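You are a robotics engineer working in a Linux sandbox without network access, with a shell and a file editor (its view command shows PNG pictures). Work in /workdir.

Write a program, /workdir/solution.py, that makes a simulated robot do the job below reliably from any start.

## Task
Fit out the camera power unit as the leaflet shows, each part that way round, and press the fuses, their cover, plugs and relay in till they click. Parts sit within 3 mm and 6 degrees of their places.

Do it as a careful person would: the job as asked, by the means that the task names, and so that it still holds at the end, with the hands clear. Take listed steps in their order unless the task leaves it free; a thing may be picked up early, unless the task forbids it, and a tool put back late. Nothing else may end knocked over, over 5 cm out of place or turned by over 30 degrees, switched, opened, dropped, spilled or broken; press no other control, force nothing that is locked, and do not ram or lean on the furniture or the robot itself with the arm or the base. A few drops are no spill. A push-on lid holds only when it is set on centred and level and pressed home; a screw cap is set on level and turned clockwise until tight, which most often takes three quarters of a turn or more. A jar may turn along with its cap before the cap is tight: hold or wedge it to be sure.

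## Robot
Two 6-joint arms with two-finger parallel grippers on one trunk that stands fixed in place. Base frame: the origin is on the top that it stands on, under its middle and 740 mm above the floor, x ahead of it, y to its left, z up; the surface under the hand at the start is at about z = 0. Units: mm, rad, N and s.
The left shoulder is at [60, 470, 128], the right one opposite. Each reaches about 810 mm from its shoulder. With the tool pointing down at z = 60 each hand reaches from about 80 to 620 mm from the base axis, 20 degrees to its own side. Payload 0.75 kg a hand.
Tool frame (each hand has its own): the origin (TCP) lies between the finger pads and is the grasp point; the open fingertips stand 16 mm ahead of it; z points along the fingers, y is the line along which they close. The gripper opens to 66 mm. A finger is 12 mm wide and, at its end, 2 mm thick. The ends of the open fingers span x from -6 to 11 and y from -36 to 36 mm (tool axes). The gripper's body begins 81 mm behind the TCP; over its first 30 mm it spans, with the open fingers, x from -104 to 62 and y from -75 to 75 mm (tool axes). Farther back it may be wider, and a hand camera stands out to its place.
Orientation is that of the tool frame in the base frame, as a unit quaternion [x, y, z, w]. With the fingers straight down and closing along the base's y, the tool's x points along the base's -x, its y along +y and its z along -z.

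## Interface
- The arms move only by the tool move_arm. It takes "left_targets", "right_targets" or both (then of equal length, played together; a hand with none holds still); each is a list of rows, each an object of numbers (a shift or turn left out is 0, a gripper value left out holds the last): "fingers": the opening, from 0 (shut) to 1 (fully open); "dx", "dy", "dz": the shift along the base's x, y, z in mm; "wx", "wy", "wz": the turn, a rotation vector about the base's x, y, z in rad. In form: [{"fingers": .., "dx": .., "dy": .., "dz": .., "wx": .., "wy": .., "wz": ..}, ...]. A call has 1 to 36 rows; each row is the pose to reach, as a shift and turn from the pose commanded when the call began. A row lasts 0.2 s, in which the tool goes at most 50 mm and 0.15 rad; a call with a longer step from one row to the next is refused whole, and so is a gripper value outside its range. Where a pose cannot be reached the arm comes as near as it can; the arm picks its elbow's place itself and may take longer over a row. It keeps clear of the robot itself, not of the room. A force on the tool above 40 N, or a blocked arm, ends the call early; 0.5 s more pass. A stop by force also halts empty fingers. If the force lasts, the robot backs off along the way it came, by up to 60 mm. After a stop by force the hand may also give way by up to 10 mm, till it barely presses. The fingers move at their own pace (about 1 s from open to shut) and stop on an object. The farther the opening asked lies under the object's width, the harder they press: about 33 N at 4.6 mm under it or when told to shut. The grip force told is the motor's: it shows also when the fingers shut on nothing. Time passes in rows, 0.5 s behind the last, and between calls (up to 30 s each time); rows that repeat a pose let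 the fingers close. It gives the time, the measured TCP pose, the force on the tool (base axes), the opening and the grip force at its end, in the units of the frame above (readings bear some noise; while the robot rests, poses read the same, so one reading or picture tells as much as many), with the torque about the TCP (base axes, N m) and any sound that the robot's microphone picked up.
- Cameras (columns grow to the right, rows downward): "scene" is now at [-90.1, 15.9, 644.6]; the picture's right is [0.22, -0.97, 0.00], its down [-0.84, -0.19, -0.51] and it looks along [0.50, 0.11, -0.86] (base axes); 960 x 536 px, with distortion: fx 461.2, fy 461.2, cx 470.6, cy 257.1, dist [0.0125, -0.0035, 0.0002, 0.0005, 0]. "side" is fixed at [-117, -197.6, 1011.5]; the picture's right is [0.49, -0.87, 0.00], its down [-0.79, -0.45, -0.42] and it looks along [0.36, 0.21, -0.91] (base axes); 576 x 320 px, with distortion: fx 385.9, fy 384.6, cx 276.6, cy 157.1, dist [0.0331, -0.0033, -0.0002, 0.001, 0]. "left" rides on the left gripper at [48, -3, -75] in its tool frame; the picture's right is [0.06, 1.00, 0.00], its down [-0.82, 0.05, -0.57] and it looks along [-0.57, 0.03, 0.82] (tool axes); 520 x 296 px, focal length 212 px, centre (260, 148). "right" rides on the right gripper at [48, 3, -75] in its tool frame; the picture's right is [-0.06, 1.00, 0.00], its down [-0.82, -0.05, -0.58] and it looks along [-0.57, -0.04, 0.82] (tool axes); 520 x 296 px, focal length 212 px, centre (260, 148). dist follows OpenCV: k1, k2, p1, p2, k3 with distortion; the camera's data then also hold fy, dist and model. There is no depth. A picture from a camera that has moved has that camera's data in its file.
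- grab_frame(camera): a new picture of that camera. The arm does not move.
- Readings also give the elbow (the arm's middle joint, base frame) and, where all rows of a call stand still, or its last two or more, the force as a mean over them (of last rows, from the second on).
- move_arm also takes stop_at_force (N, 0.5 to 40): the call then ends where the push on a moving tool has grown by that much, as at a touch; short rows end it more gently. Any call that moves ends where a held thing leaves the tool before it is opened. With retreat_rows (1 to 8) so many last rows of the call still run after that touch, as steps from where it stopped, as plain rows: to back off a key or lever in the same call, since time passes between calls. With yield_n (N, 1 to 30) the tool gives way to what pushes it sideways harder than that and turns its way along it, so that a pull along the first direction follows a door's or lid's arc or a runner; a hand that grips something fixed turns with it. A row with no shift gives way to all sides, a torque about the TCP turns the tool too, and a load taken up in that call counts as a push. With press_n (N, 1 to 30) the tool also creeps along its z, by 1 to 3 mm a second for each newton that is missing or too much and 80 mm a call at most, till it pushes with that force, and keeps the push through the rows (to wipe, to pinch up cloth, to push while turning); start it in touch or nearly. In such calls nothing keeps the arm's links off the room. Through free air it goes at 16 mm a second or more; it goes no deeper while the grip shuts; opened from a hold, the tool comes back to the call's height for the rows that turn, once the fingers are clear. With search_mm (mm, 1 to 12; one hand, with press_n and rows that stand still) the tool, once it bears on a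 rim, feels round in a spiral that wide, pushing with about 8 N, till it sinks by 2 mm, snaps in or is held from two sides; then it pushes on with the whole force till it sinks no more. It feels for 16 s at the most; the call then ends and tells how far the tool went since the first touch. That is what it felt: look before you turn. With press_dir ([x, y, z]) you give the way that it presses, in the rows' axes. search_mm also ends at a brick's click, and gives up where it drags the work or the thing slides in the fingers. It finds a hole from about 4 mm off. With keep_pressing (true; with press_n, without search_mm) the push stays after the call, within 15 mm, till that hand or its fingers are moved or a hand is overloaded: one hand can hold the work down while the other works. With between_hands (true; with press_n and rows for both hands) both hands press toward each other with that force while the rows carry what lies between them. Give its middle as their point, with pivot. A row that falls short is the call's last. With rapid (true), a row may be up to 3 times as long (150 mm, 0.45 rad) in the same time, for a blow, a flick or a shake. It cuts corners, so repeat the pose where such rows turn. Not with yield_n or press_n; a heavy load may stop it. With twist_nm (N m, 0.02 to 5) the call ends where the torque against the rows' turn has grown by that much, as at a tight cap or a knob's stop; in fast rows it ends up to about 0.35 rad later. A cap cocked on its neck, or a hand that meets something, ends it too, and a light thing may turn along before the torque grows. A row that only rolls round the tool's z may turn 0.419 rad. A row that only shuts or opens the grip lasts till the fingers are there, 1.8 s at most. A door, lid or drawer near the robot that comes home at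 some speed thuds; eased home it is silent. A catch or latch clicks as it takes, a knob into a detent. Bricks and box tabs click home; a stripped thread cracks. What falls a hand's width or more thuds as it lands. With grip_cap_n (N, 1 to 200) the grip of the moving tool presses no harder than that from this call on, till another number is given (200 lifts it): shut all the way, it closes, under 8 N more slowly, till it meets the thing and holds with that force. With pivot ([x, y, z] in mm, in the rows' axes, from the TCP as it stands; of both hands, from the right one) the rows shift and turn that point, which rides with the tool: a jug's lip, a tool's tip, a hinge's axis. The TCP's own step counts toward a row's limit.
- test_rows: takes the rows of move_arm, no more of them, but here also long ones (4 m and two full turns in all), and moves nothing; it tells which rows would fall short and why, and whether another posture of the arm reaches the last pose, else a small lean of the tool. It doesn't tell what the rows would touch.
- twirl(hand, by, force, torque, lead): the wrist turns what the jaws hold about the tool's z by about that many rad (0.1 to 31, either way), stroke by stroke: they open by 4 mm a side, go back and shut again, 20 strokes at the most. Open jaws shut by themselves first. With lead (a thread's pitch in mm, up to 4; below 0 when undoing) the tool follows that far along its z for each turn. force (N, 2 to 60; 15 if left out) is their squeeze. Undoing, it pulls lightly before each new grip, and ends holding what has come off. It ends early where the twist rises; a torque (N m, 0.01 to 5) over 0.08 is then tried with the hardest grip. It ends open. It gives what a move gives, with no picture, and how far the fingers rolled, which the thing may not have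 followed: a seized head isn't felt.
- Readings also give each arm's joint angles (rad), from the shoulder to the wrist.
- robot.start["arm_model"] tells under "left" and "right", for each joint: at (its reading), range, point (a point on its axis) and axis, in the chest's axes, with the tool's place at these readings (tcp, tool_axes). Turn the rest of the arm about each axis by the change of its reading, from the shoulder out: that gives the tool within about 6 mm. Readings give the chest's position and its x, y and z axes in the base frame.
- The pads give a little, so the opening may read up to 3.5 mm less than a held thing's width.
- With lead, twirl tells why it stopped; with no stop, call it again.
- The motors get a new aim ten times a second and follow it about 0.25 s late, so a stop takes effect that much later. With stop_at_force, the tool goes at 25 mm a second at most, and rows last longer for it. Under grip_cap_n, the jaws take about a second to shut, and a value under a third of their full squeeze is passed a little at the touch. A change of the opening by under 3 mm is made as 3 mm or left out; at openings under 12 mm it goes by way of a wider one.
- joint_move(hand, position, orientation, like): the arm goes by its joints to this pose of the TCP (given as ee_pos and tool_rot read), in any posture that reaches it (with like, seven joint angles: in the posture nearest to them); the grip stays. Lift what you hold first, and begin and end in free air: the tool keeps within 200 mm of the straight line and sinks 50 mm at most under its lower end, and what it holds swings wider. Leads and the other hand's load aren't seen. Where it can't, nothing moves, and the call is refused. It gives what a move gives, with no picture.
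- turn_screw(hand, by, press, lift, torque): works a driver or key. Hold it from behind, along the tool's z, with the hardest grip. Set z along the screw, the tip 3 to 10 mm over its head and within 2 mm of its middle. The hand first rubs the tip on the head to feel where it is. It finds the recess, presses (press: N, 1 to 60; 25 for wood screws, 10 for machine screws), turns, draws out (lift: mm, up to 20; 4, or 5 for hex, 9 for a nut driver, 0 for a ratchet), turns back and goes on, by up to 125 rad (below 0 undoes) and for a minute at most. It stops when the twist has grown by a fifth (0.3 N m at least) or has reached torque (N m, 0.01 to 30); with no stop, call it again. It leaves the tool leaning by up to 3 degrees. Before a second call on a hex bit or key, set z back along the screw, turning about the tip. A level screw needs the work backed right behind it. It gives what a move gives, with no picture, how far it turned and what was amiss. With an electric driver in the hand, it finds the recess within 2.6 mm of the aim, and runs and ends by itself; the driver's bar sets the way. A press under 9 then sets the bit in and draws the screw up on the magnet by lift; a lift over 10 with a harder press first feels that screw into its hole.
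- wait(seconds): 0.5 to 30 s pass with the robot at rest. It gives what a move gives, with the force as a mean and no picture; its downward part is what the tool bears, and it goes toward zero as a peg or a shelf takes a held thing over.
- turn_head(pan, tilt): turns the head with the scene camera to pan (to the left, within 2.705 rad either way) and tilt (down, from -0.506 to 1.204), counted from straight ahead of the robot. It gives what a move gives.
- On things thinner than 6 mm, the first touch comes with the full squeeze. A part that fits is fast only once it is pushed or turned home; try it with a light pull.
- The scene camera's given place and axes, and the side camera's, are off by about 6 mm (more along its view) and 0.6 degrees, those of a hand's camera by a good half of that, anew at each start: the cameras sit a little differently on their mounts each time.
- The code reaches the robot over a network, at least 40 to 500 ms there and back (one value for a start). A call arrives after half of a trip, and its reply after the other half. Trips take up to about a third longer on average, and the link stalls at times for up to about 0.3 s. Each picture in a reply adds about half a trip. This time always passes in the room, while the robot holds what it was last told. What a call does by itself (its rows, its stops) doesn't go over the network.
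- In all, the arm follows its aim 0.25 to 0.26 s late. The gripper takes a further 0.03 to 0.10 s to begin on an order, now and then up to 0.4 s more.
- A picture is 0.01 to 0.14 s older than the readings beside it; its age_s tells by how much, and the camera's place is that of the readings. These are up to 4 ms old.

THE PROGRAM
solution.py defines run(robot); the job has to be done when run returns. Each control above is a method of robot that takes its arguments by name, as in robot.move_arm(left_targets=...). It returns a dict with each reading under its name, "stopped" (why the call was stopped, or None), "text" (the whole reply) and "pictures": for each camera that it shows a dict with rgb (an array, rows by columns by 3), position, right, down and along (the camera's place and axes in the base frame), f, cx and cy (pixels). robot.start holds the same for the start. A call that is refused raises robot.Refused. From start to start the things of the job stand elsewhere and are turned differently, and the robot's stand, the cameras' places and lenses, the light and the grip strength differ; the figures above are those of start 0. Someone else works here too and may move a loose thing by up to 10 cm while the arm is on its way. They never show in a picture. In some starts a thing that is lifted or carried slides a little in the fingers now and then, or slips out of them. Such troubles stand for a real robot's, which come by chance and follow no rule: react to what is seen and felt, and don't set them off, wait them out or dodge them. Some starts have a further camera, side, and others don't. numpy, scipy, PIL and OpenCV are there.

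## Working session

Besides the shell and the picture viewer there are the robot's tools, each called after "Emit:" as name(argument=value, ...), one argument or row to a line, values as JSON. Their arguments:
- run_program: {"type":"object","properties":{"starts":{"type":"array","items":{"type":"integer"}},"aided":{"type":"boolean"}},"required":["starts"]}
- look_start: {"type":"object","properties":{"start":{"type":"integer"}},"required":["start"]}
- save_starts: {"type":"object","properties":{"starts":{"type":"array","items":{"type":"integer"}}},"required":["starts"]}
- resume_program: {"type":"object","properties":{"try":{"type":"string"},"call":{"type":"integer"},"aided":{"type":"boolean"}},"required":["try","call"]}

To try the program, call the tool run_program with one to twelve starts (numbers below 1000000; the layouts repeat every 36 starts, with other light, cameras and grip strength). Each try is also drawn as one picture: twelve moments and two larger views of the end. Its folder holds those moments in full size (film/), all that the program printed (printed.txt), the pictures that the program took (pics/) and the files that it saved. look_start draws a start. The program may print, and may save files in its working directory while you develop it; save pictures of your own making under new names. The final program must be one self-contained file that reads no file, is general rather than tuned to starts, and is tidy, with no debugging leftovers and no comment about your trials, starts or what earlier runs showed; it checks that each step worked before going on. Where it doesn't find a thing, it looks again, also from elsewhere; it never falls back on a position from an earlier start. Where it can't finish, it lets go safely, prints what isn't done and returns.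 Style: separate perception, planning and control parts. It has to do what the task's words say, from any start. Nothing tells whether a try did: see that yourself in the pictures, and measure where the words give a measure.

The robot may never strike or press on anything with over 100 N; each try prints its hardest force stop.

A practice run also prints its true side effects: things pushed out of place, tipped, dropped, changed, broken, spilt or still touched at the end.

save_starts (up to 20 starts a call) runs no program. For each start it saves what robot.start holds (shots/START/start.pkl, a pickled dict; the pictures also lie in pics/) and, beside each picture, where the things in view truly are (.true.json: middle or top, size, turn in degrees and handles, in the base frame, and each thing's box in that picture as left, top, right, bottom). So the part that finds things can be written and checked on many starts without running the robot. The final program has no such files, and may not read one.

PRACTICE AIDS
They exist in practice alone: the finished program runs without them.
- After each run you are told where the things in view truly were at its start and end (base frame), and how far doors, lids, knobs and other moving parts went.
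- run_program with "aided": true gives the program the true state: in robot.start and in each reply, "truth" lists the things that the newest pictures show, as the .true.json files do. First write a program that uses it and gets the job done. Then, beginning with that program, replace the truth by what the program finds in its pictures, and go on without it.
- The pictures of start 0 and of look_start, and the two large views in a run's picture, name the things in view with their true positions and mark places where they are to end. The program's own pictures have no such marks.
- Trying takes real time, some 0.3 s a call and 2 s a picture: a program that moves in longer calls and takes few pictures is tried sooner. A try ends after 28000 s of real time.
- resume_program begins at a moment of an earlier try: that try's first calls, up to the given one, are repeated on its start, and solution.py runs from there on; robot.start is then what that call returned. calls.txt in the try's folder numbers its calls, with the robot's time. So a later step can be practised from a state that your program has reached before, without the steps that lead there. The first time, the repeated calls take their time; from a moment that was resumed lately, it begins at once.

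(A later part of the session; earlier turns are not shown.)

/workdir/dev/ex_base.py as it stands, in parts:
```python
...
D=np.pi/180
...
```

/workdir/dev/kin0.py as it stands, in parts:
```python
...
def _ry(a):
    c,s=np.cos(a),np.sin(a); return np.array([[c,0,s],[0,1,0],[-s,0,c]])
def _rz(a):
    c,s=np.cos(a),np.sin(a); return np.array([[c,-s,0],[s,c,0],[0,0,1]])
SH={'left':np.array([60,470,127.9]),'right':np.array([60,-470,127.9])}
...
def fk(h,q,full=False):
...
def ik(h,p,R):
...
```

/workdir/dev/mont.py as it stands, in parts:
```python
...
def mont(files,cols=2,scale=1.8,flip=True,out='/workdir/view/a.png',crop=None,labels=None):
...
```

View /workdir/view/a.png

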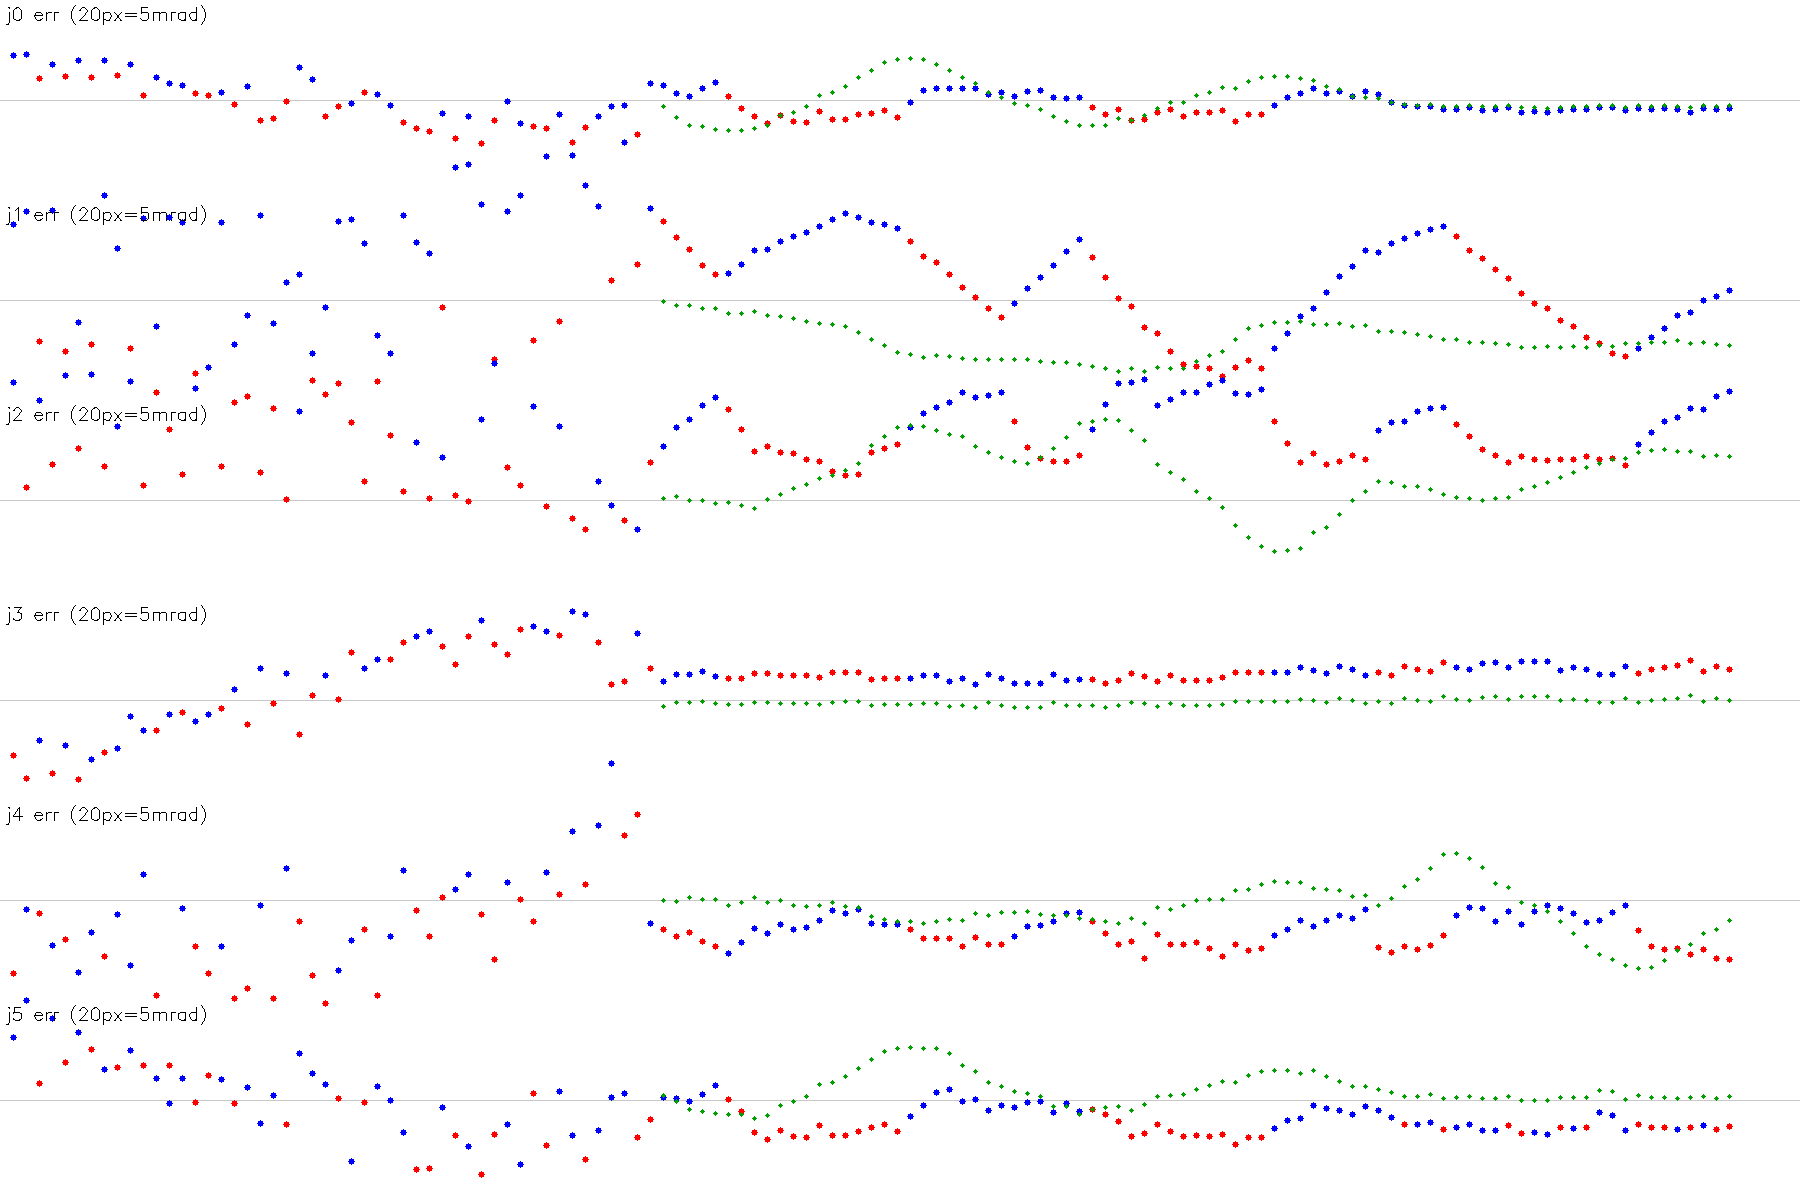

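```bash
cd /workdir; cat > dev/rect.py <<'E'
import sys,pickle,cv2,numpy as np
def rect(pic,z,x0,x1,y0,y1,s,pose=None):
    C=np.c_[pic['right'],pic['down'],pic['along']]; c=np.array(pic['position'])
    if pose is not None: c,C=pose
    X,Y=np.meshgrid(np.arange(x1,x0,-1/s),np.arange(y1,y0,-1/s),indexing='ij')
    P=(np.stack([X,Y,X*0+z],-1)-c)@C; P[...,2]=np.maximum(P[...,2],1)
    u=P[...,0]/P[...,2]*pic['f']+pic['cx']; v=P[...,1]/P[...,2]*pic['f']+pic['cy']
    return cv2.remap(pic['rgb'][:,:,::-1].copy(),u.astype('f4'),v.astype('f4'),cv2.INTER_CUBIC)
if __name__=='__main__':
    ims=[]
    for i in range(2,50,4):
        d=pickle.load(open(f'/workdir/runs/005_start10/chL{i:02d}.pkl','rb'))
        im=rect(d['pic'],15,183,443,-55,255,1.55)
        cv2.rectangle(im,(int(30*1.55),int(30*1.55)),(int(280*1.55),int(230*1.55)),(0,0,255),1); cv2.putText(im,str(i),(5,15),0,.5,(0,255,255)); ims.append(im)
    cv2.imwrite('/workdir/view/a.png',np.vstack([np.hstack(ims[i:i+4]) for i in(0,4,8)]))
E
python3 dev/rect.py
```

```text
(no output)
```

View /workdir/view/a.png

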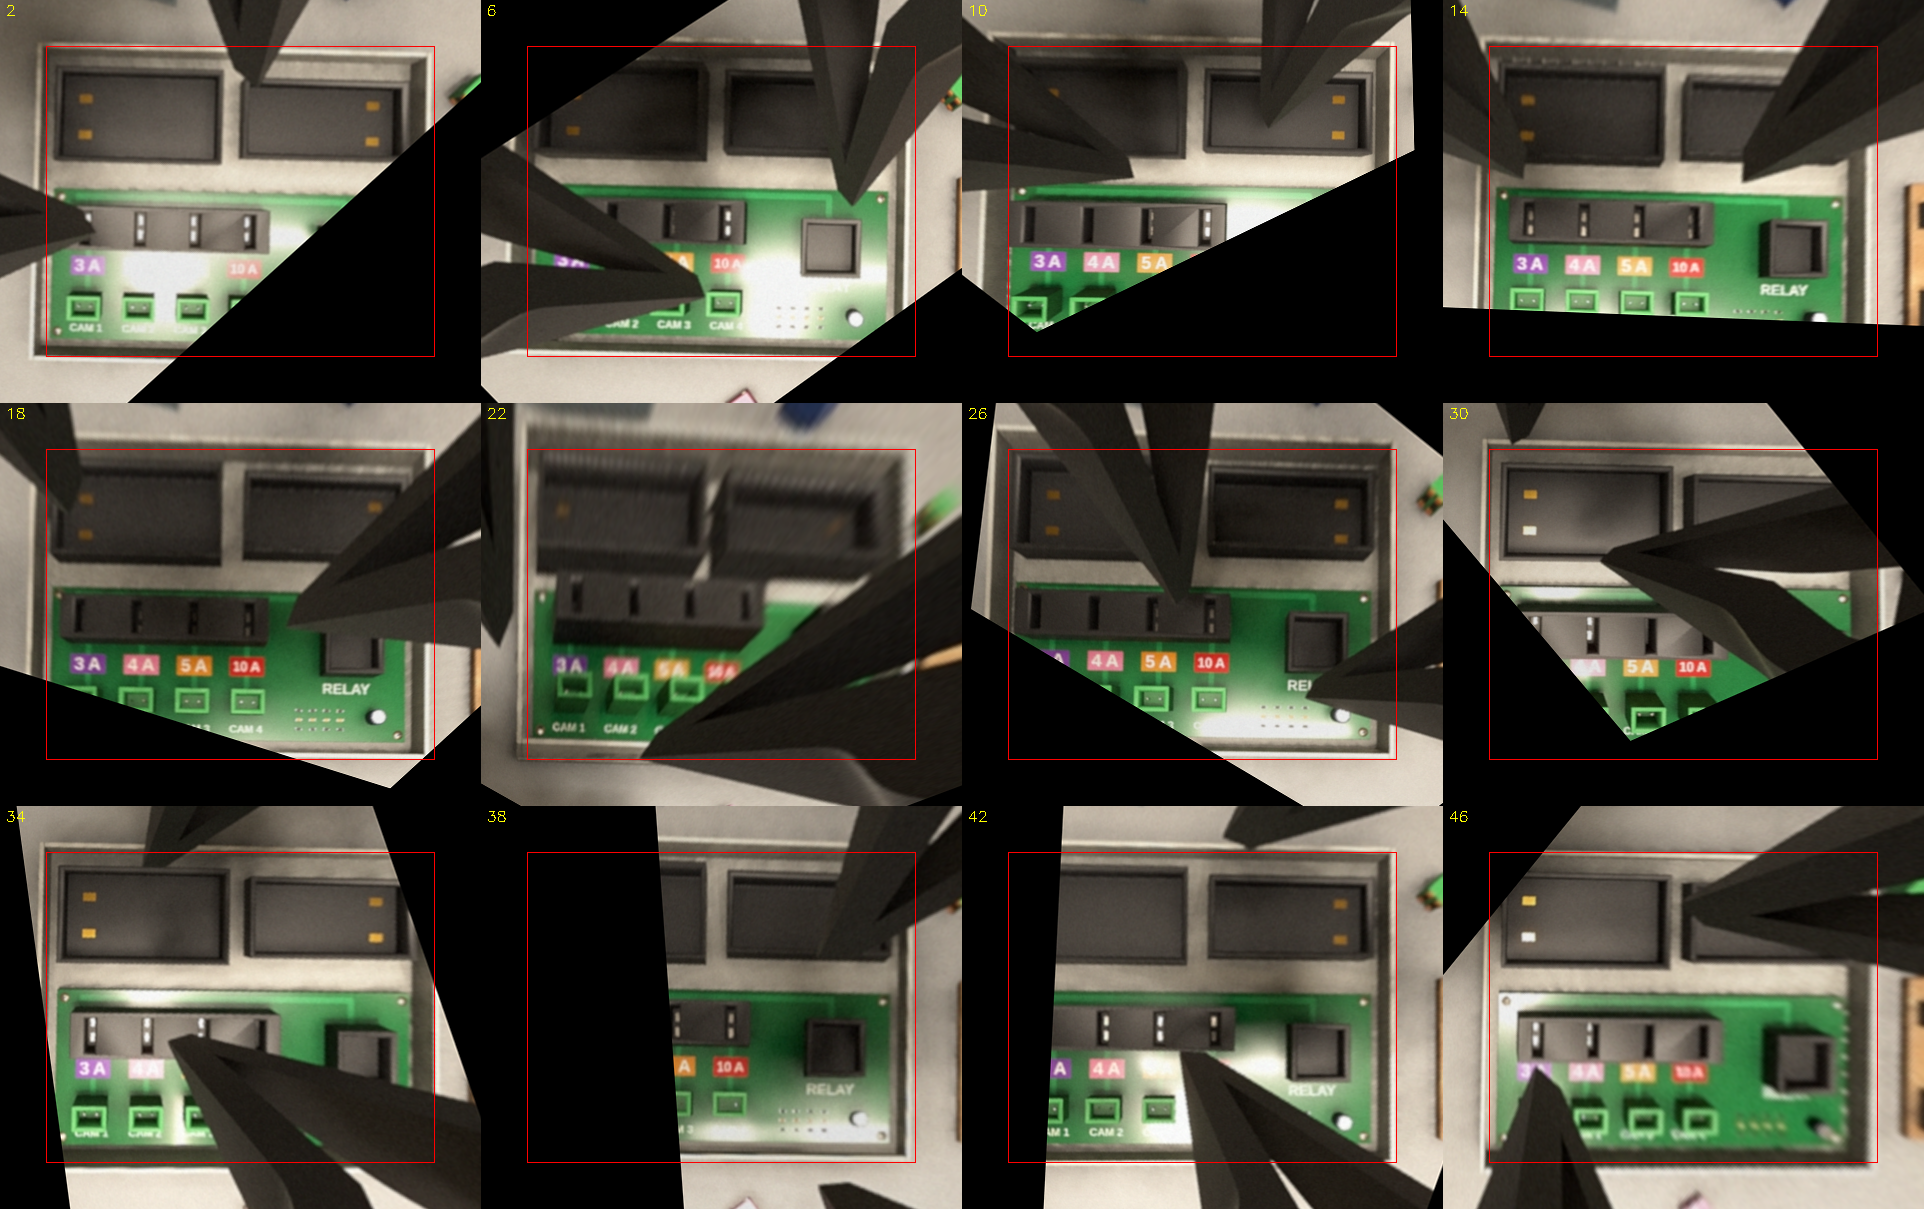

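```bash
cd /workdir; cat > dev/track0.py <<'E'
import numpy as np, cv2
from scipy.spatial.transform import Rotation as Rot
def T_(p=(0,0,0),R=None):
    T=np.eye(4); T[:3,3]=p
    if R is not None: T[:3,:3]=R
    return T
def inv(T): return T_(-T[:3,:3].T@T[:3,3],T[:3,:3].T)
def app(T,P): return P@T[:3,:3].T+T[:3,3]
def expm(x): return T_(x[:3],Rot.from_rotvec(x[3:]).as_matrix())
def logm(T): return np.r_[T[:3,3],Rot.from_matrix(T[:3,:3]).as_rotvec()]
class Shape:
    def __init__(s,boxes,step=4.):
        s.lo=np.array([b[0] for b in boxes],float); s.hi=np.array([b[1] for b in boxes],float); s.col=np.array([b[2] for b in boxes],float)
        I=[];U=[];A=[];H=[]
        for i,(lo,hi) in enumerate(zip(s.lo,s.hi)):
            size=hi-lo
            for a in range(3):
                if size[a]<3.5: continue
                n=max(1,int(round((size[a]-2)/(step*(1+size[a]/60))))); b,c=(a+1)%3,(a+2)%3
                for ub in ((0,1) if size[b]>.3 else (1,)):
                    for uc in ((0,1) if size[c]>.3 else (1,)):
                        for k in range(n):
                            u=np.zeros(3); u[b]=ub; u[c]=uc; u[a]=(1+(k+.5)*(size[a]-2)/n)/size[a]
                            I.append(i);U.append(u);A.append(a);H.append((size[a]-2)/n/2)
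        s.I=np.array(I); s.U=np.array(U); s.dir=np.eye(3)[A]*np.array(H)[:,None]
        s.P=s.lo[s.I]+s.U*(s.hi-s.lo)[s.I]
    def cast(s,o,d):
        iv=(1/np.where(abs(d)<1e-9,1e-9,d)).astype('f4')[:,None]; a=(s.lo-o).astype('f4')*iv; b=(s.hi-o).astype('f4')*iv
        near=np.minimum(a,b); far=np.maximum(a,b)
        t=np.maximum(np.maximum(near[...,0],near[...,1]),near[...,2]); t[(t>np.minimum(np.minimum(far[...,0],far[...,1]),far[...,2]))|(t<0)]=np.inf
        i=t.argmin(1); k=np.arange(len(d)); return t[k,i],i,near[k,i].argmax(1)
class Pic:
    def __init__(s,pic,mask=None):
        s.rgb=pic['rgb'].astype('f4'); s.f=pic['f']; s.c=np.array([pic['cx']-.5,pic['cy']-.5]); s.mask=mask
        s.T=T_(pic['position'],Rot.from_matrix(np.c_[pic['right'],pic['down'],pic['along']]).as_matrix())
    def proj(s,P): return P[...,:2]/np.maximum(P[...,2:],1)*s.f+s.c
    def rays(s,uv): return np.c_[(uv-s.c)/s.f,np.ones(len(uv))]
    def at(s,uv,im=None):
        sh=uv.shape[:-1]; m=uv.reshape(len(uv),-1,2).astype('f4')
        r=cv2.remap(s.rgb if im is None else im,m,None,cv2.INTER_LINEAR,borderMode=cv2.BORDER_REPLICATE); return r.reshape(sh+r.shape[2:])
TABLE=np.array([185,180,172.])
def shade(pic,sh,M,uv):
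    W=inv(M); t,i,ax=sh.cast(W[:3,3],pic.rays(uv)@W[:3,:3].T)
    up=abs((pic.T@M)[2,:3])[ax]
    col=sh.col[i]*(.55+.45*up)[:,None]; col[np.isinf(t)]=TABLE
    return t,col
def samples(pic,sh,M):
    P=app(M,sh.P); uv=pic.proj(P); h,w=pic.rgb.shape[:2]
    k=np.flatnonzero((P[:,2]>20)&(uv[:,0]>4)&(uv[:,0]<w-5)&(uv[:,1]>4)&(uv[:,1]<h-5))
    if pic.mask is not None: k=k[pic.mask[uv[k,1].astype(int),uv[k,0].astype(int)]==0]
    t,_=shade(pic,sh,M,uv[k]); k=k[t>P[k,2]-.4]
    tan=pic.proj(P[k]+sh.dir[k]@M[:3,:3].T)-uv[k]; L=np.linalg.norm(tan,axis=1); n=tan[:,::-1]*[1,-1]/np.maximum(L,1e-6)[:,None]
    c=[shade(pic,sh,M,uv[k]+n*o)[1] for o in(-2,-.25,.25,2)]
    d=c[2]-c[1]; m=np.linalg.norm(d,axis=1)
    clean=(np.linalg.norm(c[0]-c[1],axis=1)<.35*m)&(np.linalg.norm(c[3]-c[2],axis=1)<.35*m)
    g=(m>12)&(L>.8)&clean
    return k[g],n[g],tan[g],d[g]/m[g,None],m[g]
def match(pic,uv,n,tan,d,m,R):
    o=np.arange(-R-1,R+1.01,.5)
    pts=uv[:,None,None]+o[None,:,None,None]*n[:,None,None]+np.linspace(-.9,.9,5)[None,None,:,None]*tan[:,None,None]
    v=np.einsum('nokc,nc->no',pic.at(pts),d)/5
    g=(v[:,4:]-v[:,:-4]+v[:,3:-1]-v[:,1:-3])/3; o=o[2:-2]
    pk=(g[:,1:-1]>g[:,:-2])&(g[:,1:-1]>=g[:,2:])
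    sc=np.where(pk,np.minimum(g[:,1:-1],m[:,None]*.5)*np.exp(-.5*(o[1:-1]/(R*.6))**2),-1); j=sc.argmax(1)+1; k=np.arange(len(uv))
    a,b,c=g[k,j-1],g[k,j],g[k,j+1]; off=o[j]+.25*(a-c)/np.minimum(a-2*b+c,-1e-6)
    return np.clip(off,-R,R),np.where(sc.max(1)>0,b,0)
def jac(pic,M,P,n):
    Q=app(M,P); z=Q[:,2]; g=np.c_[n,-(n*Q[:,:2]).sum(1)/z]*(pic.f/z)[:,None]@M[:3,:3]
    return np.c_[g,np.cross(P,g)]
def coarse(pic,sh,M,R=20):
    k,n,tan,d,m=samples(pic,sh,M); uv=pic.proj(app(M,sh.P[k])); im=cv2.GaussianBlur(pic.rgb,(0,0),1.8)
    s=np.arange(-R,R+1,2.); S=np.stack(np.meshgrid(s,s),-1).reshape(-1,2); best=None
    for a in(-.04,-.02,0,.02,.04):
        u=pic.c+(uv-pic.c)@np.array([[1,a],[-a,1]])
        v=np.einsum('nsc,nc->ns',pic.at((u+2*n)[:,None]+S,im)-pic.at((u-2*n)[:,None]+S,im),d)
        sc=np.tanh(v/(.3*m[:,None]+10)).sum(0); j=sc.argmax()
        if best is None or sc[j]>best[0]: best=(sc[j],a,S[j])
    _,a,s=best; z=np.median(app(M,sh.P[k])[:,2])
    return expm(np.r_[s*z/pic.f,0,0,0,a])@M
def fit(pic,sh,M,ranges=(8,5,3,2,2),sig=(10,10,10,.06,.06,.06)):
    M0=M
    for R in ranges:
        k,n,tan,d,m=samples(pic,sh,M); P=sh.P[k]; uv=pic.proj(app(M,P)); off,st=match(pic,uv,n,tan,d,m,R); tgt=uv+n*off[:,None]
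        w0=st**2/(st**2+8**2)
        for it in range(4):
            r=((tgt-pic.proj(app(M,P)))*n).sum(1); J=jac(pic,M,P,n); w=w0/(1+(r/(.22*R))**2)**2/.5**2; Pm=np.diag(1/np.square(sig))
            M=M@expm(np.linalg.solve(J.T@(J*w[:,None])+Pm,J.T@(w*r)-Pm@logm(inv(M0)@M)))
    return M,dict(k=k,n=n,tgt=tgt,w0=w0,r=r,good=np.mean((abs(r)<.8)&(st>4)))
def draw(pic,sh,M,s=3,info=None):
    im=cv2.resize(pic.rgb[:,:,::-1].astype('u1'),None,fx=s,fy=s,interpolation=cv2.INTER_CUBIC)
    k,n,tan,d,m=samples(pic,sh,M); uv=pic.proj(app(M,sh.P[k]))
    for a,b in zip(uv-tan*.7,uv+tan*.7): cv2.line(im,tuple(np.int32(((a+.5)*s-.5)*16)),tuple(np.int32(((b+.5)*s-.5)*16)),(255,0,255),1,cv2.LINE_AA,4)
    return im
E
cat > dev/ba1.py <<'E'
import sys,pickle,glob; sys.path.insert(0,'/workdir/dev')
from track0 import *
from mont import mont
np.set_printoptions(precision=2,suppress=True,linewidth=200)
PAR=dict(floor=3,wall=2.5,pcbz=8,px0=-90,px1=6,py0=-115,py1=115, bx=54,by=60,bw=54,bl=101,bt=3,bz=13, cx=53,cy=-60,cw=45,cl=99,
 fx=-18,fy=41,fw=28,fl=128,fz=21,pitch=34,sw=6.5,sl=20.5,sd=10, lx=-42,ly=41,lw=12,ll=21, kx=-67,ky=41,kw=11,kl=15,kt=2.5,kz=17, rx=-28,ry=-78,ri=29.5,rt=3.5,rz=21)
STEEL=(185,180,165);BLACK=(62,58,58);PCB=(55,125,65);SOCK=(105,200,110)
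def box(x,y,w,l,z0,z1,c): return [((x-w/2,y-l/2,z0),(x+w/2,y+l/2,z1),c)]
def frame(x,y,w,l,t,z0,z1,c): return box(x-w/2-t/2,y,t,l+2*t,z0,z1,c)+box(x+w/2+t/2,y,t,l+2*t,z0,z1,c)+box(x,y-l/2-t/2,w,t,z0,z1,c)+box(x,y+l/2+t/2,w,t,z0,z1,c)
def chassis(p):
    g=type('P',(),p); b=box(0,0,199,249,0,g.floor,STEEL)+frame(0,0,200-2*g.wall,250-2*g.wall,g.wall,0,23,(225,222,205))
    b+=[((g.px0,g.py0,g.pcbz-1.6),(g.px1,g.py1,g.pcbz),PCB)]
    for x,y,w,l in((g.bx,g.by,g.bw,g.bl),(g.cx,g.cy,g.cw,g.cl)): b+=frame(x,y,w,l,g.bt,g.floor,g.bz,BLACK)+box(x,y,w,l,g.floor,g.floor+2,BLACK)
    t=(g.fw-g.sl)/2; b+=box(g.fx-g.fw/2+t/2,g.fy,t,g.fl,g.pcbz,g.fz,BLACK)+box(g.fx+g.fw/2-t/2,g.fy,t,g.fl,g.pcbz,g.fz,BLACK)
    ys=[g.fy-g.fl/2]+[g.fy+g.pitch*(i-1.5)+s*g.sw/2 for i in range(4) for s in(-1,1)]+[g.fy+g.fl/2]
    for a,c in zip(ys[::2],ys[1::2]): b+=box(g.fx,(a+c)/2,g.sl,c-a,g.pcbz,g.fz,BLACK)
    b+=box(g.fx,g.fy,g.sl,g.fl-2,g.pcbz,g.fz-g.sd,(35,33,33))
    for i,c in enumerate(((225,60,55),(240,175,75),(240,145,175),(150,85,190))):
        b+=box(g.lx,g.ly+g.pitch*(i-1.5),g.lw,g.ll,g.pcbz,g.pcbz+.1,c)+frame(g.kx,g.ky+g.pitch*(i-1.5),g.kw,g.kl,g.kt,g.pcbz,g.kz,SOCK)
    b+=frame(g.rx,g.ry,g.ri,g.ri,g.rt,g.pcbz,g.rz,BLACK)+box(g.rx,g.ry,g.ri,g.ri,g.pcbz,g.pcbz+3,BLACK)
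    return b
if __name__=='__main__':
    files=sorted(glob.glob('/workdir/runs/005_start10/chL*.pkl')); D=[pickle.load(open(f,'rb')) for f in files]
    mx=np.percentile([d['pic']['rgb'].max(2) for d in D],85,axis=0); mask=cv2.dilate((mx<95).astype('u1'),np.ones((11,11)))
    pics=[Pic(d['pic'],mask) for d in D]; sh=Shape(chassis(PAR)); W=T_((313,100,0)); Ms=[]
    for p in pics: Ms.append(fit(p,sh,coarse(p,sh,inv(p.T)@W))[0])
    par=dict(PAR); names=[n for n in par if n not in('sd',)]
    for it in range(10):
        boxes=chassis(par); sh=Shape(boxes); dP=[]
        for n in names:
            q=dict(par); q[n]+=.01; b=chassis(q); lo=np.array([x[0] for x in b]); hi=np.array([x[1] for x in b]); dP.append((lo[sh.I]+sh.U*(hi-lo)[sh.I]-sh.P)/.01)
        dP=np.array(dP); H=np.eye(len(names))*.3; g=np.zeros(len(names)); goods=[]
        for i,p in enumerate(pics):
            R=5 if it<3 else 3 if it<7 else 2
            Ms[i],o=fit(p,sh,Ms[i],(R,R)); goods.append(o['good'])
            J=jac(p,Ms[i],sh.P[o['k']],o['n']); A=np.einsum('nc,pnc->np',J[:,:3],dP[:,o['k']]); w=o['w0']/(1+(o['r']/(.3*R))**2)**2
            JJ=J.T@(J*w[:,None])+1e-3*np.eye(6); JA=J.T@(A*w[:,None])
            H+=A.T@(A*w[:,None])-JA.T@np.linalg.solve(JJ,JA); g+=A.T@(w*o['r'])-JA.T@np.linalg.solve(JJ,J.T@(w*o['r']))
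        dx=np.linalg.solve(H,g)
        for n,v in zip(names,dx): par[n]+=v*1.3
        print(it,np.mean(goods),np.min(goods),abs(dx).max())
    print({k:round(float(v),2) for k,v in par.items()})
    pickle.dump((par,Ms,mask),open('/workdir/dev/ba1.pkl','wb'))
    sh=Shape(chassis(par)); mont([draw(pics[i],sh,Ms[i],2)[::-1,::-1] for i in(14,18,30,42)],2,.92,False)
E
time python3 dev/ba1.py
```

```text
0 0.4448408136903988 0.25396825396825395 1.630305942993499
1 0.5458376493353608 0.26587301587301587 1.758879054927131
2 0.6655885736156704 0.308300395256917 1.7084101694279905
3 0.7297792219401705 0.3512396694214876 1.0909149454251077
4 0.7874389071298863 0.4530612244897959 0.5425632527083583
5 0.8284299031760053 0.6857142857142857 0.09226923792456496
6 0.827847347943793 0.680952380952381 0.023139516174246012
7 0.8279459427688907 0.6908212560386473 0.036743199102536185
8 0.825754261569005 0.6859903381642513 0.026225348421514343
9 0.8243778790124301 0.6811594202898551 0.019774929901555986
{'floor': 10.31, 'wall': 3.07, 'pcbz': 15.17, 'px0': -89.76, 'px1': 7.74, 'py0': -114.69, 'py1': 114.83, 'bx': 56.28, 'by': 60.14, 'bw': 52.79, 'bl': 99.7, 'bt': 4.07, 'bz': 20.44, 'cx': 56.27, 'cy': -60.01, 'cw': 43.75, 'cl': 97.56, 'fx': -15.82, 'fy': 40.09, 'fw': 26.8, 'fl': 125.9, 'fz': 27.33, 'pitch': 34.01, 'sw': 6.26, 'sl': 21.07, 'sd': 10.0, 'lx': -41.9, 'ly': 39.94, 'lw': 12.84, 'll': 22.77, 'kx': -65.98, 'ky': 39.97, 'kw': 9.85, 'kl': 15.21, 'kt': 2.58, 'kz': 25.49, 'rx': -29.9, 'ry': -76.18, 'ri': 29.06, 'rt': 3.29, 'rz': 26.81}
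real	0m11.605s
user	0m11.661s
sys	0m0.356s
```

View /workdir/view/a.png

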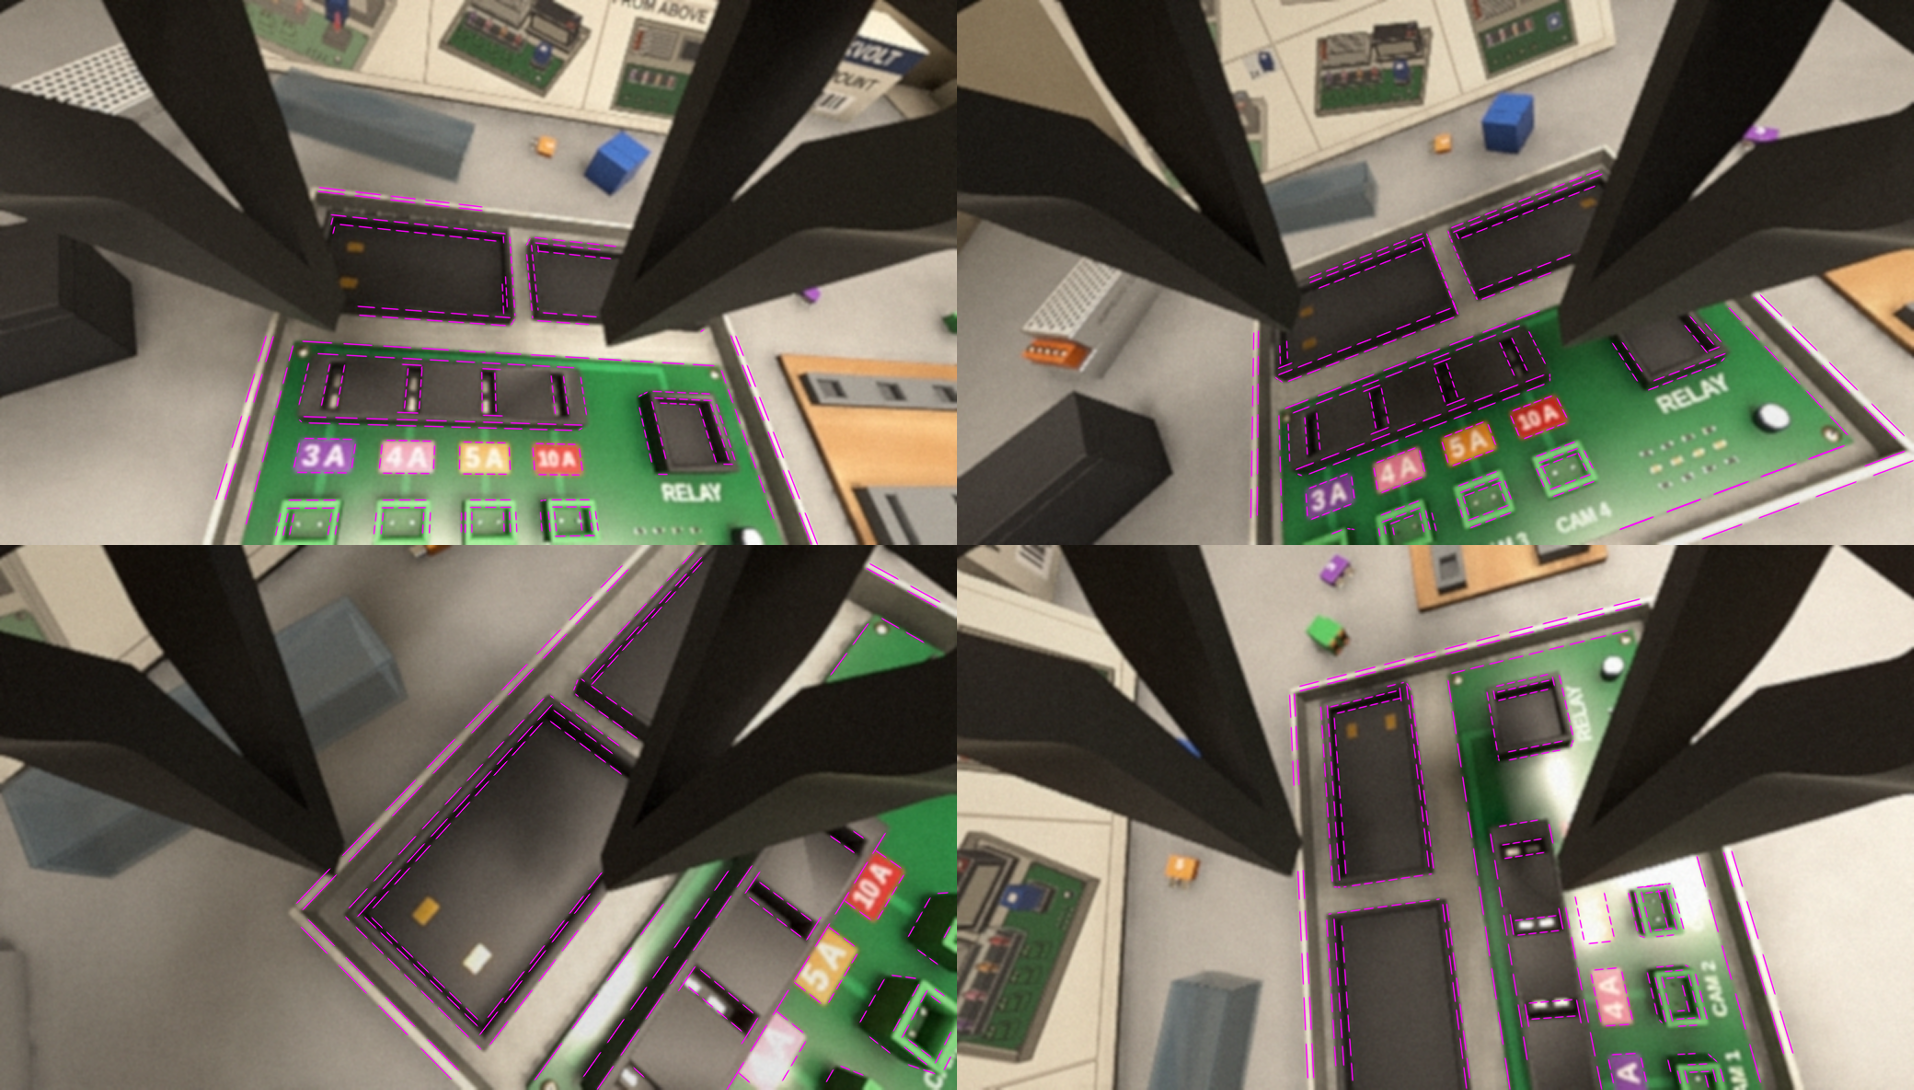

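```bash
cd /workdir; cat > dev/ba2.py <<'E'
import sys,pickle,glob; sys.path.insert(0,'/workdir/dev')
from track0 import *
import track0
from mont import mont
np.set_printoptions(precision=2,suppress=True,linewidth=200)
PAR=dict(floor=4,wall=3,wz=18,pcbz=10.6,px0=-90,px1=8,py0=-115,py1=115, bx=56,by=60,bw=53,bl=100,bt=4,bz=16,bf=7, cx=56,cy=-60,cw=44,cl=98,
 fx=-16,fy=40,fw=27,fl=126,fz=22.6,pitch=34,sw=6.3,sl=21,sd=10, lx=-42,ly=40,lw=13,ll=23, kx=-66,ky=40,kw=10,kl=15,kt=2.5,kz=20.6,kf=12, rx=-30,ry=-76,ri=29,rt=3.3,rz=22.6,rf=14)
STEEL=(185,180,165);BLACK=(68,64,64);PCB=(55,125,65);SOCK=(105,200,110)
def box(x,y,w,l,z0,z1,c): return [((x-w/2,y-l/2,z0),(x+w/2,y+l/2,z1),c)]
def frame(x,y,w,l,t,z0,z1,c): return box(x-w/2-t/2,y,t,l+2*t,z0,z1,c)+box(x+w/2+t/2,y,t,l+2*t,z0,z1,c)+box(x,y-l/2-t/2,w,t,z0,z1,c)+box(x,y+l/2+t/2,w,t,z0,z1,c)
def chassis(p):
    g=type('P',(),p); b=box(0,0,199,249,0,g.floor,STEEL)+frame(0,0,200-2*g.wall,250-2*g.wall,g.wall,0,g.wz,(225,222,205))
    b+=[((g.px0,g.py0,g.pcbz-1.6),(g.px1,g.py1,g.pcbz),PCB)]
    for x,y,w,l in((g.bx,g.by,g.bw,g.bl),(g.cx,g.cy,g.cw,g.cl)): b+=frame(x,y,w,l,g.bt,g.floor,g.bz,BLACK)+box(x,y,w,l,2,g.bf,BLACK)
    t=(g.fw-g.sl)/2; b+=box(g.fx-g.fw/2+t/2,g.fy,t,g.fl,g.pcbz,g.fz,BLACK)+box(g.fx+g.fw/2-t/2,g.fy,t,g.fl,g.pcbz,g.fz,BLACK)
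    ys=[g.fy-g.fl/2]+[g.fy+g.pitch*(i-1.5)+s*g.sw/2 for i in range(4) for s in(-1,1)]+[g.fy+g.fl/2]
    for a,c in zip(ys[::2],ys[1::2]): b+=box(g.fx,(a+c)/2,g.sl,c-a,g.pcbz,g.fz,BLACK)
    b+=box(g.fx,g.fy,g.sl,g.fl-2,g.pcbz,g.fz-g.sd,(35,33,33))
    for i,c in enumerate(((225,60,55),(240,175,75),(240,145,175),(150,85,190))):
        y=g.ky+g.pitch*(i-1.5)
        b+=box(g.lx,g.ly+g.pitch*(i-1.5),g.lw,g.ll,g.pcbz,g.pcbz+.1,c)+frame(g.kx,y,g.kw,g.kl,g.kt,g.pcbz,g.kz,SOCK)+box(g.kx,y,g.kw,g.kl,9,g.kf,(75,150,80))
    b+=frame(g.rx,g.ry,g.ri,g.ri,g.rt,g.pcbz,g.rz,BLACK)+box(g.rx,g.ry,g.ri,g.ri,g.pcbz,g.rf,BLACK)
    return b
def bundle(build,par,names,pics,Ms,its=(5,5,3,3,3,2,2,2,2),sig=(10,10,10,.06,.06,.06)):
    par=dict(par)
    for it,R in enumerate(its):
        sh=Shape(build(par)); dP=[]
        for n in names:
            q=dict(par); q[n]+=.01; b=build(q); lo=np.array([x[0] for x in b]); hi=np.array([x[1] for x in b]); dP.append((lo[sh.I]+sh.U*(hi-lo)[sh.I]-sh.P)/.01)
        dP=np.array(dP); H=np.eye(len(names))*.3; g=np.zeros(len(names)); goods=[]
        for i,p in enumerate(pics):
            Ms[i],o=fit(p,sh,Ms[i],(R,R),sig); goods.append(o['good'])
            if o['good']<.3 and it>2: continue
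            J=jac(p,Ms[i],sh.P[o['k']],o['n']); A=np.einsum('nc,pnc->np',J[:,:3],dP[:,o['k']]); w=o['w0']/(1+(o['r']/(.3*R))**2)**2
            JJ=J.T@(J*w[:,None])+1e-3*np.eye(6); JA=J.T@(A*w[:,None])
            H+=A.T@(A*w[:,None])-JA.T@np.linalg.solve(JJ,JA); g+=A.T@(w*o['r'])-JA.T@np.linalg.solve(JJ,J.T@(w*o['r']))
        dx=np.linalg.solve(H,g)
        for n,v in zip(names,dx): par[n]+=v*1.2
    print('good',np.mean(goods),np.min(goods),'last step',abs(dx).max())
    print({k:round(float(v),2) for k,v in par.items()})
    return par
if __name__=='__main__':
    files=sorted(glob.glob('/workdir/runs/005_start10/chL*.pkl')); D=[pickle.load(open(f,'rb')) for f in files]
    _,Ms,mask=pickle.load(open('/workdir/dev/ba1.pkl','rb')); Ms=[M@T_((0,0,4.7)) for M in Ms]
    pics=[Pic(d['pic'],mask) for d in D]
    par=bundle(chassis,PAR,[n for n in PAR if n not in('sd','fz')],pics,Ms)
    sh=Shape(chassis(par)); W=T_((313,100,0)); out=[]
    for f in sorted(glob.glob('/workdir/runs/005_start10/st*.pkl')):
        d=pickle.load(open(f,'rb')); p=Pic(d['pic'],mask); D.append(d); pics.append(p)
        Ms.append(fit(p,sh,coarse(p,sh,inv(p.T)@W))[0])
    pickle.dump((par,[(d['read'],p.T,W@inv(M)) for d,p,M in zip(D,pics,Ms)]),open('/workdir/dev/ba2.pkl','wb'))
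E
sed -i 's/(.55+.45\*up)/(.4+.6*up)/' dev/track0.py; python3 dev/ba2.py
cat > dev/an2.py <<'E'
import sys,pickle; sys.path.insert(0,'/workdir/dev')
from track0 import *
from kin0 import *
from scipy.optimize import least_squares
np.set_printoptions(precision=2,suppress=True,linewidth=200)
par,L=pickle.load(open('/workdir/dev/ba2.pkl','rb'))
Q=[];X=[];Tt=[]
for r,Tr,Tv in L:
    Tool=T_(r['left_ee_pos'],Rot.from_quat(r['left_tool_rot']).as_matrix()); Q.append(ik('left',Tool[:3,3],Tool[:3,:3])); X.append(inv(Tool)@Tr); Tt.append(Tv)
Q=np.array(Q); X0=T_(np.mean([x[:3,3] for x in X],0),Rot.from_matrix([x[:3,:3] for x in X]).mean().as_matrix()); print(X0)
for i in range(0,50,5):
    A=T_(*fk('left',Q[i])); B=Tt[i]@inv(X0); print(i,Q[i],'dp',B[:3,3]-A[:3,3],'dr',Rot.from_matrix(B[:3,:3]@A[:3,:3].T).as_rotvec()*57.3)
def res(x,idx,model):
    o=[]
    for i in idx:
        A=expm(np.r_[x[6:8],0,0,0,0])@T_(*fk('left',Q[i]+model(x,Q[i])))@X0@expm(x[:6])@inv(X0); B=Tt[i]@inv(X0)
        o.append(np.r_[B[:3,3]-A[:3,3],Rot.from_matrix(B[:3,:3]@A[:3,:3].T).as_rotvec()*57.3*2])
    return np.array(o)
def grav(q):
    p,R,J=fk('left',q,True); c=p-R[:,2]*110-R[:,0]*15
    t=np.array([(J[:3,j]+np.cross(J[3:,j],c-p))[2] for j in range(6)])*-.001*9.8*0.9
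    e=SH['left']+_rz(-q[0])@_ry(q[1])@[59.55,0,300]; w=p-R[:,2]*200; m=(e+w)/2
    t[1]+=9.8*.001*(1.0*np.hypot(*(m-SH['left'])[:2])+.8*.6*(300*np.sin(q[1])+60*np.cos(q[1])))*1; t[2]+=9.8*.001*1.0*np.hypot(*(m-e)[:2])
    return t
from kin0 import _rz,_ry
for name,n,model in(('off',6,lambda x,q:x[8:14]),('off+flex',12,lambda x,q:x[8:14]+x[14:20]*grav(q)),('off+flex+lash',18,lambda x,q:x[8:14]+x[14:20]*grav(q)+x[20:26]*np.tanh(grav(q)/.03))):
    s=least_squares(lambda x:np.r_[res(x,range(50),model).ravel(),x[6:8]*.5,x[8:]*3],np.zeros(8+n),loss='soft_l1')
    print(name,'cam',s.x[:3],s.x[3:6]*57.3,'ch',s.x[6:8],'deg',s.x[8:]*57.3); print('  rms',res(s.x,range(50),model).std(0)/[1,1,1,2,2,2])
r=res(s.x,range(50,len(Q)),model)/[1,1,1,2,2,2]; print(r[::4]); 
E
python3 dev/an2.py
```

```text
good 0.8457972164630907 0.69377990430622 last step 0.009072337212368232
{'floor': 5.58, 'wall': 3.06, 'wz': 18.1, 'pcbz': 10.39, 'px0': -89.66, 'px1': 7.73, 'py0': -114.61, 'py1': 114.79, 'bx': 56.2, 'by': 60.09, 'bw': 52.5, 'bl': 99.41, 'bt': 4.16, 'bz': 15.85, 'bf': 7.96, 'cx': 56.19, 'cy': -59.97, 'cw': 43.46, 'cl': 97.27, 'fx': -15.84, 'fy': 40.07, 'fw': 26.78, 'fl': 125.88, 'fz': 22.6, 'pitch': 33.99, 'sw': 6.25, 'sl': 20.99, 'sd': 10.0, 'lx': -41.9, 'ly': 39.92, 'lw': 12.83, 'll': 22.77, 'kx': -65.98, 'ky': 39.96, 'kw': 9.73, 'kl': 15.1, 'kt': 2.63, 'kz': 20.66, 'kf': 12.68, 'rx': -29.89, 'ry': -76.12, 'ri': 28.6, 'rt': 3.53, 'rz': 22.31, 'rf': 14.1}
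[[  0.06  -0.82  -0.57  48.05]
 [  1.     0.05   0.03  -2.51]
 [  0.    -0.58   0.82 -75.03]
 [  0.     0.     0.     1.  ]]
0 [0.97 0.46 1.38 0.11 1.44 1.94] dp [-1.22 -6.49 -4.52] dr [-0.42 -0.52  1.23]
5 [ 1.24  0.53  1.22 -0.32  1.4   1.9 ] dp [-1.92 -6.97 -3.99] dr [-0.86 -0.66  0.7 ]
10 [0.84 0.6  1.27 0.18 1.44 1.18] dp [-2.14 -6.35 -4.08] dr [-0.51 -0.74  1.12]
15 [1.1  0.36 1.54 0.05 1.16 0.93] dp [-3.89 -6.81 -3.13] dr [-0.98 -0.63  1.21]
20 [ 0.96  0.16  1.75 -0.09  1.11  0.5 ] dp [-3.71 -5.78 -3.37] dr [-1.14 -0.72  0.95]
25 [ 0.96  0.78  0.86 -0.08  1.78  0.39] dp [-4.8  -3.8  -4.83] dr [-0.88 -0.81  0.85]
30 [ 0.77  0.62  1.25 -0.05  1.64 -0.16] dp [-4.92 -2.16 -4.48] dr [-0.93 -0.98  0.9 ]
35 [ 0.97  0.41  1.37 -0.02  1.64 -0.48] dp [-5.03 -1.81 -3.57] dr [-1.27 -0.71  0.93]
40 [ 0.86  0.04  1.93  0.1   0.98 -0.87] dp [-2.83 -2.64 -2.94] dr [-1.38 -0.36  1.1 ]
45 [ 1.09  0.33  1.6  -0.57  1.47 -0.79] dp [-3.1   0.33 -3.79] dr [-1.59 -0.49  0.4 ]
off cam [-3.18 -4.11  1.97] [-0.36  0.58 -0.58] ch [-4.65 -0.25] deg [-0.15  0.22 -0.37  0.25 -0.87  0.  ]
  rms [0.27 0.21 0.24 0.11 0.11 0.07]
off+flex cam [-3.18 -3.94  1.6 ] [-0.35  0.58 -0.59] ch [-4.62 -0.18] deg [-0.14  0.25  0.19  0.25 -0.94 -0.    0.    0.   -0.13 -0.29 -0.15 -1.94]
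  rms [0.28 0.2  0.21 0.1  0.1  0.06]
off+flex+lash cam [-3.18 -3.94  1.6 ] [-0.35  0.58 -0.59] ch [-4.63 -0.17] deg [-0.14  0.13  0.09  0.25 -0.93  0.   -0.    0.   -0.13 -0.24 -0.21 -0.23  0.    0.13  0.09 -0.01  0.01 -0.07]
  rms [0.27 0.2  0.21 0.1  0.1  0.06]
[[ 0.23  0.    0.15 -0.02 -0.1  -0.02]
 [ 0.69 -0.04  0.02 -0.06 -0.11 -0.03]
 [ 0.02 -0.03  0.2  -0.08 -0.12  0.01]
 [-0.32 -0.3   0.14  0.01 -0.03 -0.02]
 [ 0.12 -0.1  -0.08 -0.03 -0.11  0.01]
 [ 0.26 -0.27  0.14 -0.06 -0.03  0.02]
 [ 0.3  -0.1   0.22 -0.05 -0.04  0.1 ]
 [ 0.16 -0.08  0.14 -0.06  0.05  0.07]
 [ 0.12 -0.08  0.15 -0.05 -0.01  0.01]
 [ 0.54 -0.36  0.17 -0.05 -0.03  0.01]
 [ 0.28 -0.2   0.28 -0.05 -0.03  0.11]
 [ 0.37 -0.06  0.06 -0.01  0.05  0.01]
 [ 0.14 -0.15  0.07 -0.12 -0.1  -0.02]
 [ 0.06  0.04 -0.03 -0.04  0.01 -0.02]
 [ 0.41  0.07  0.22  0.02  0.03  0.02]
 [ 0.14 -0.07  0.27 -0.04 -0.02  0.06]
 [ 0.23 -0.05  0.17 -0.05 -0.12  0.07]
 [ 0.24 -0.08  0.13  0.06 -0.08  0.08]
 [ 0.18  0.03 -0.13 -0.04 -0.    0.12]
 [ 0.04 -0.15 -0.11 -0.11  0.01  0.1 ]
 [ 0.3  -0.06  0.04  0.01 -0.09 -0.02]]
```

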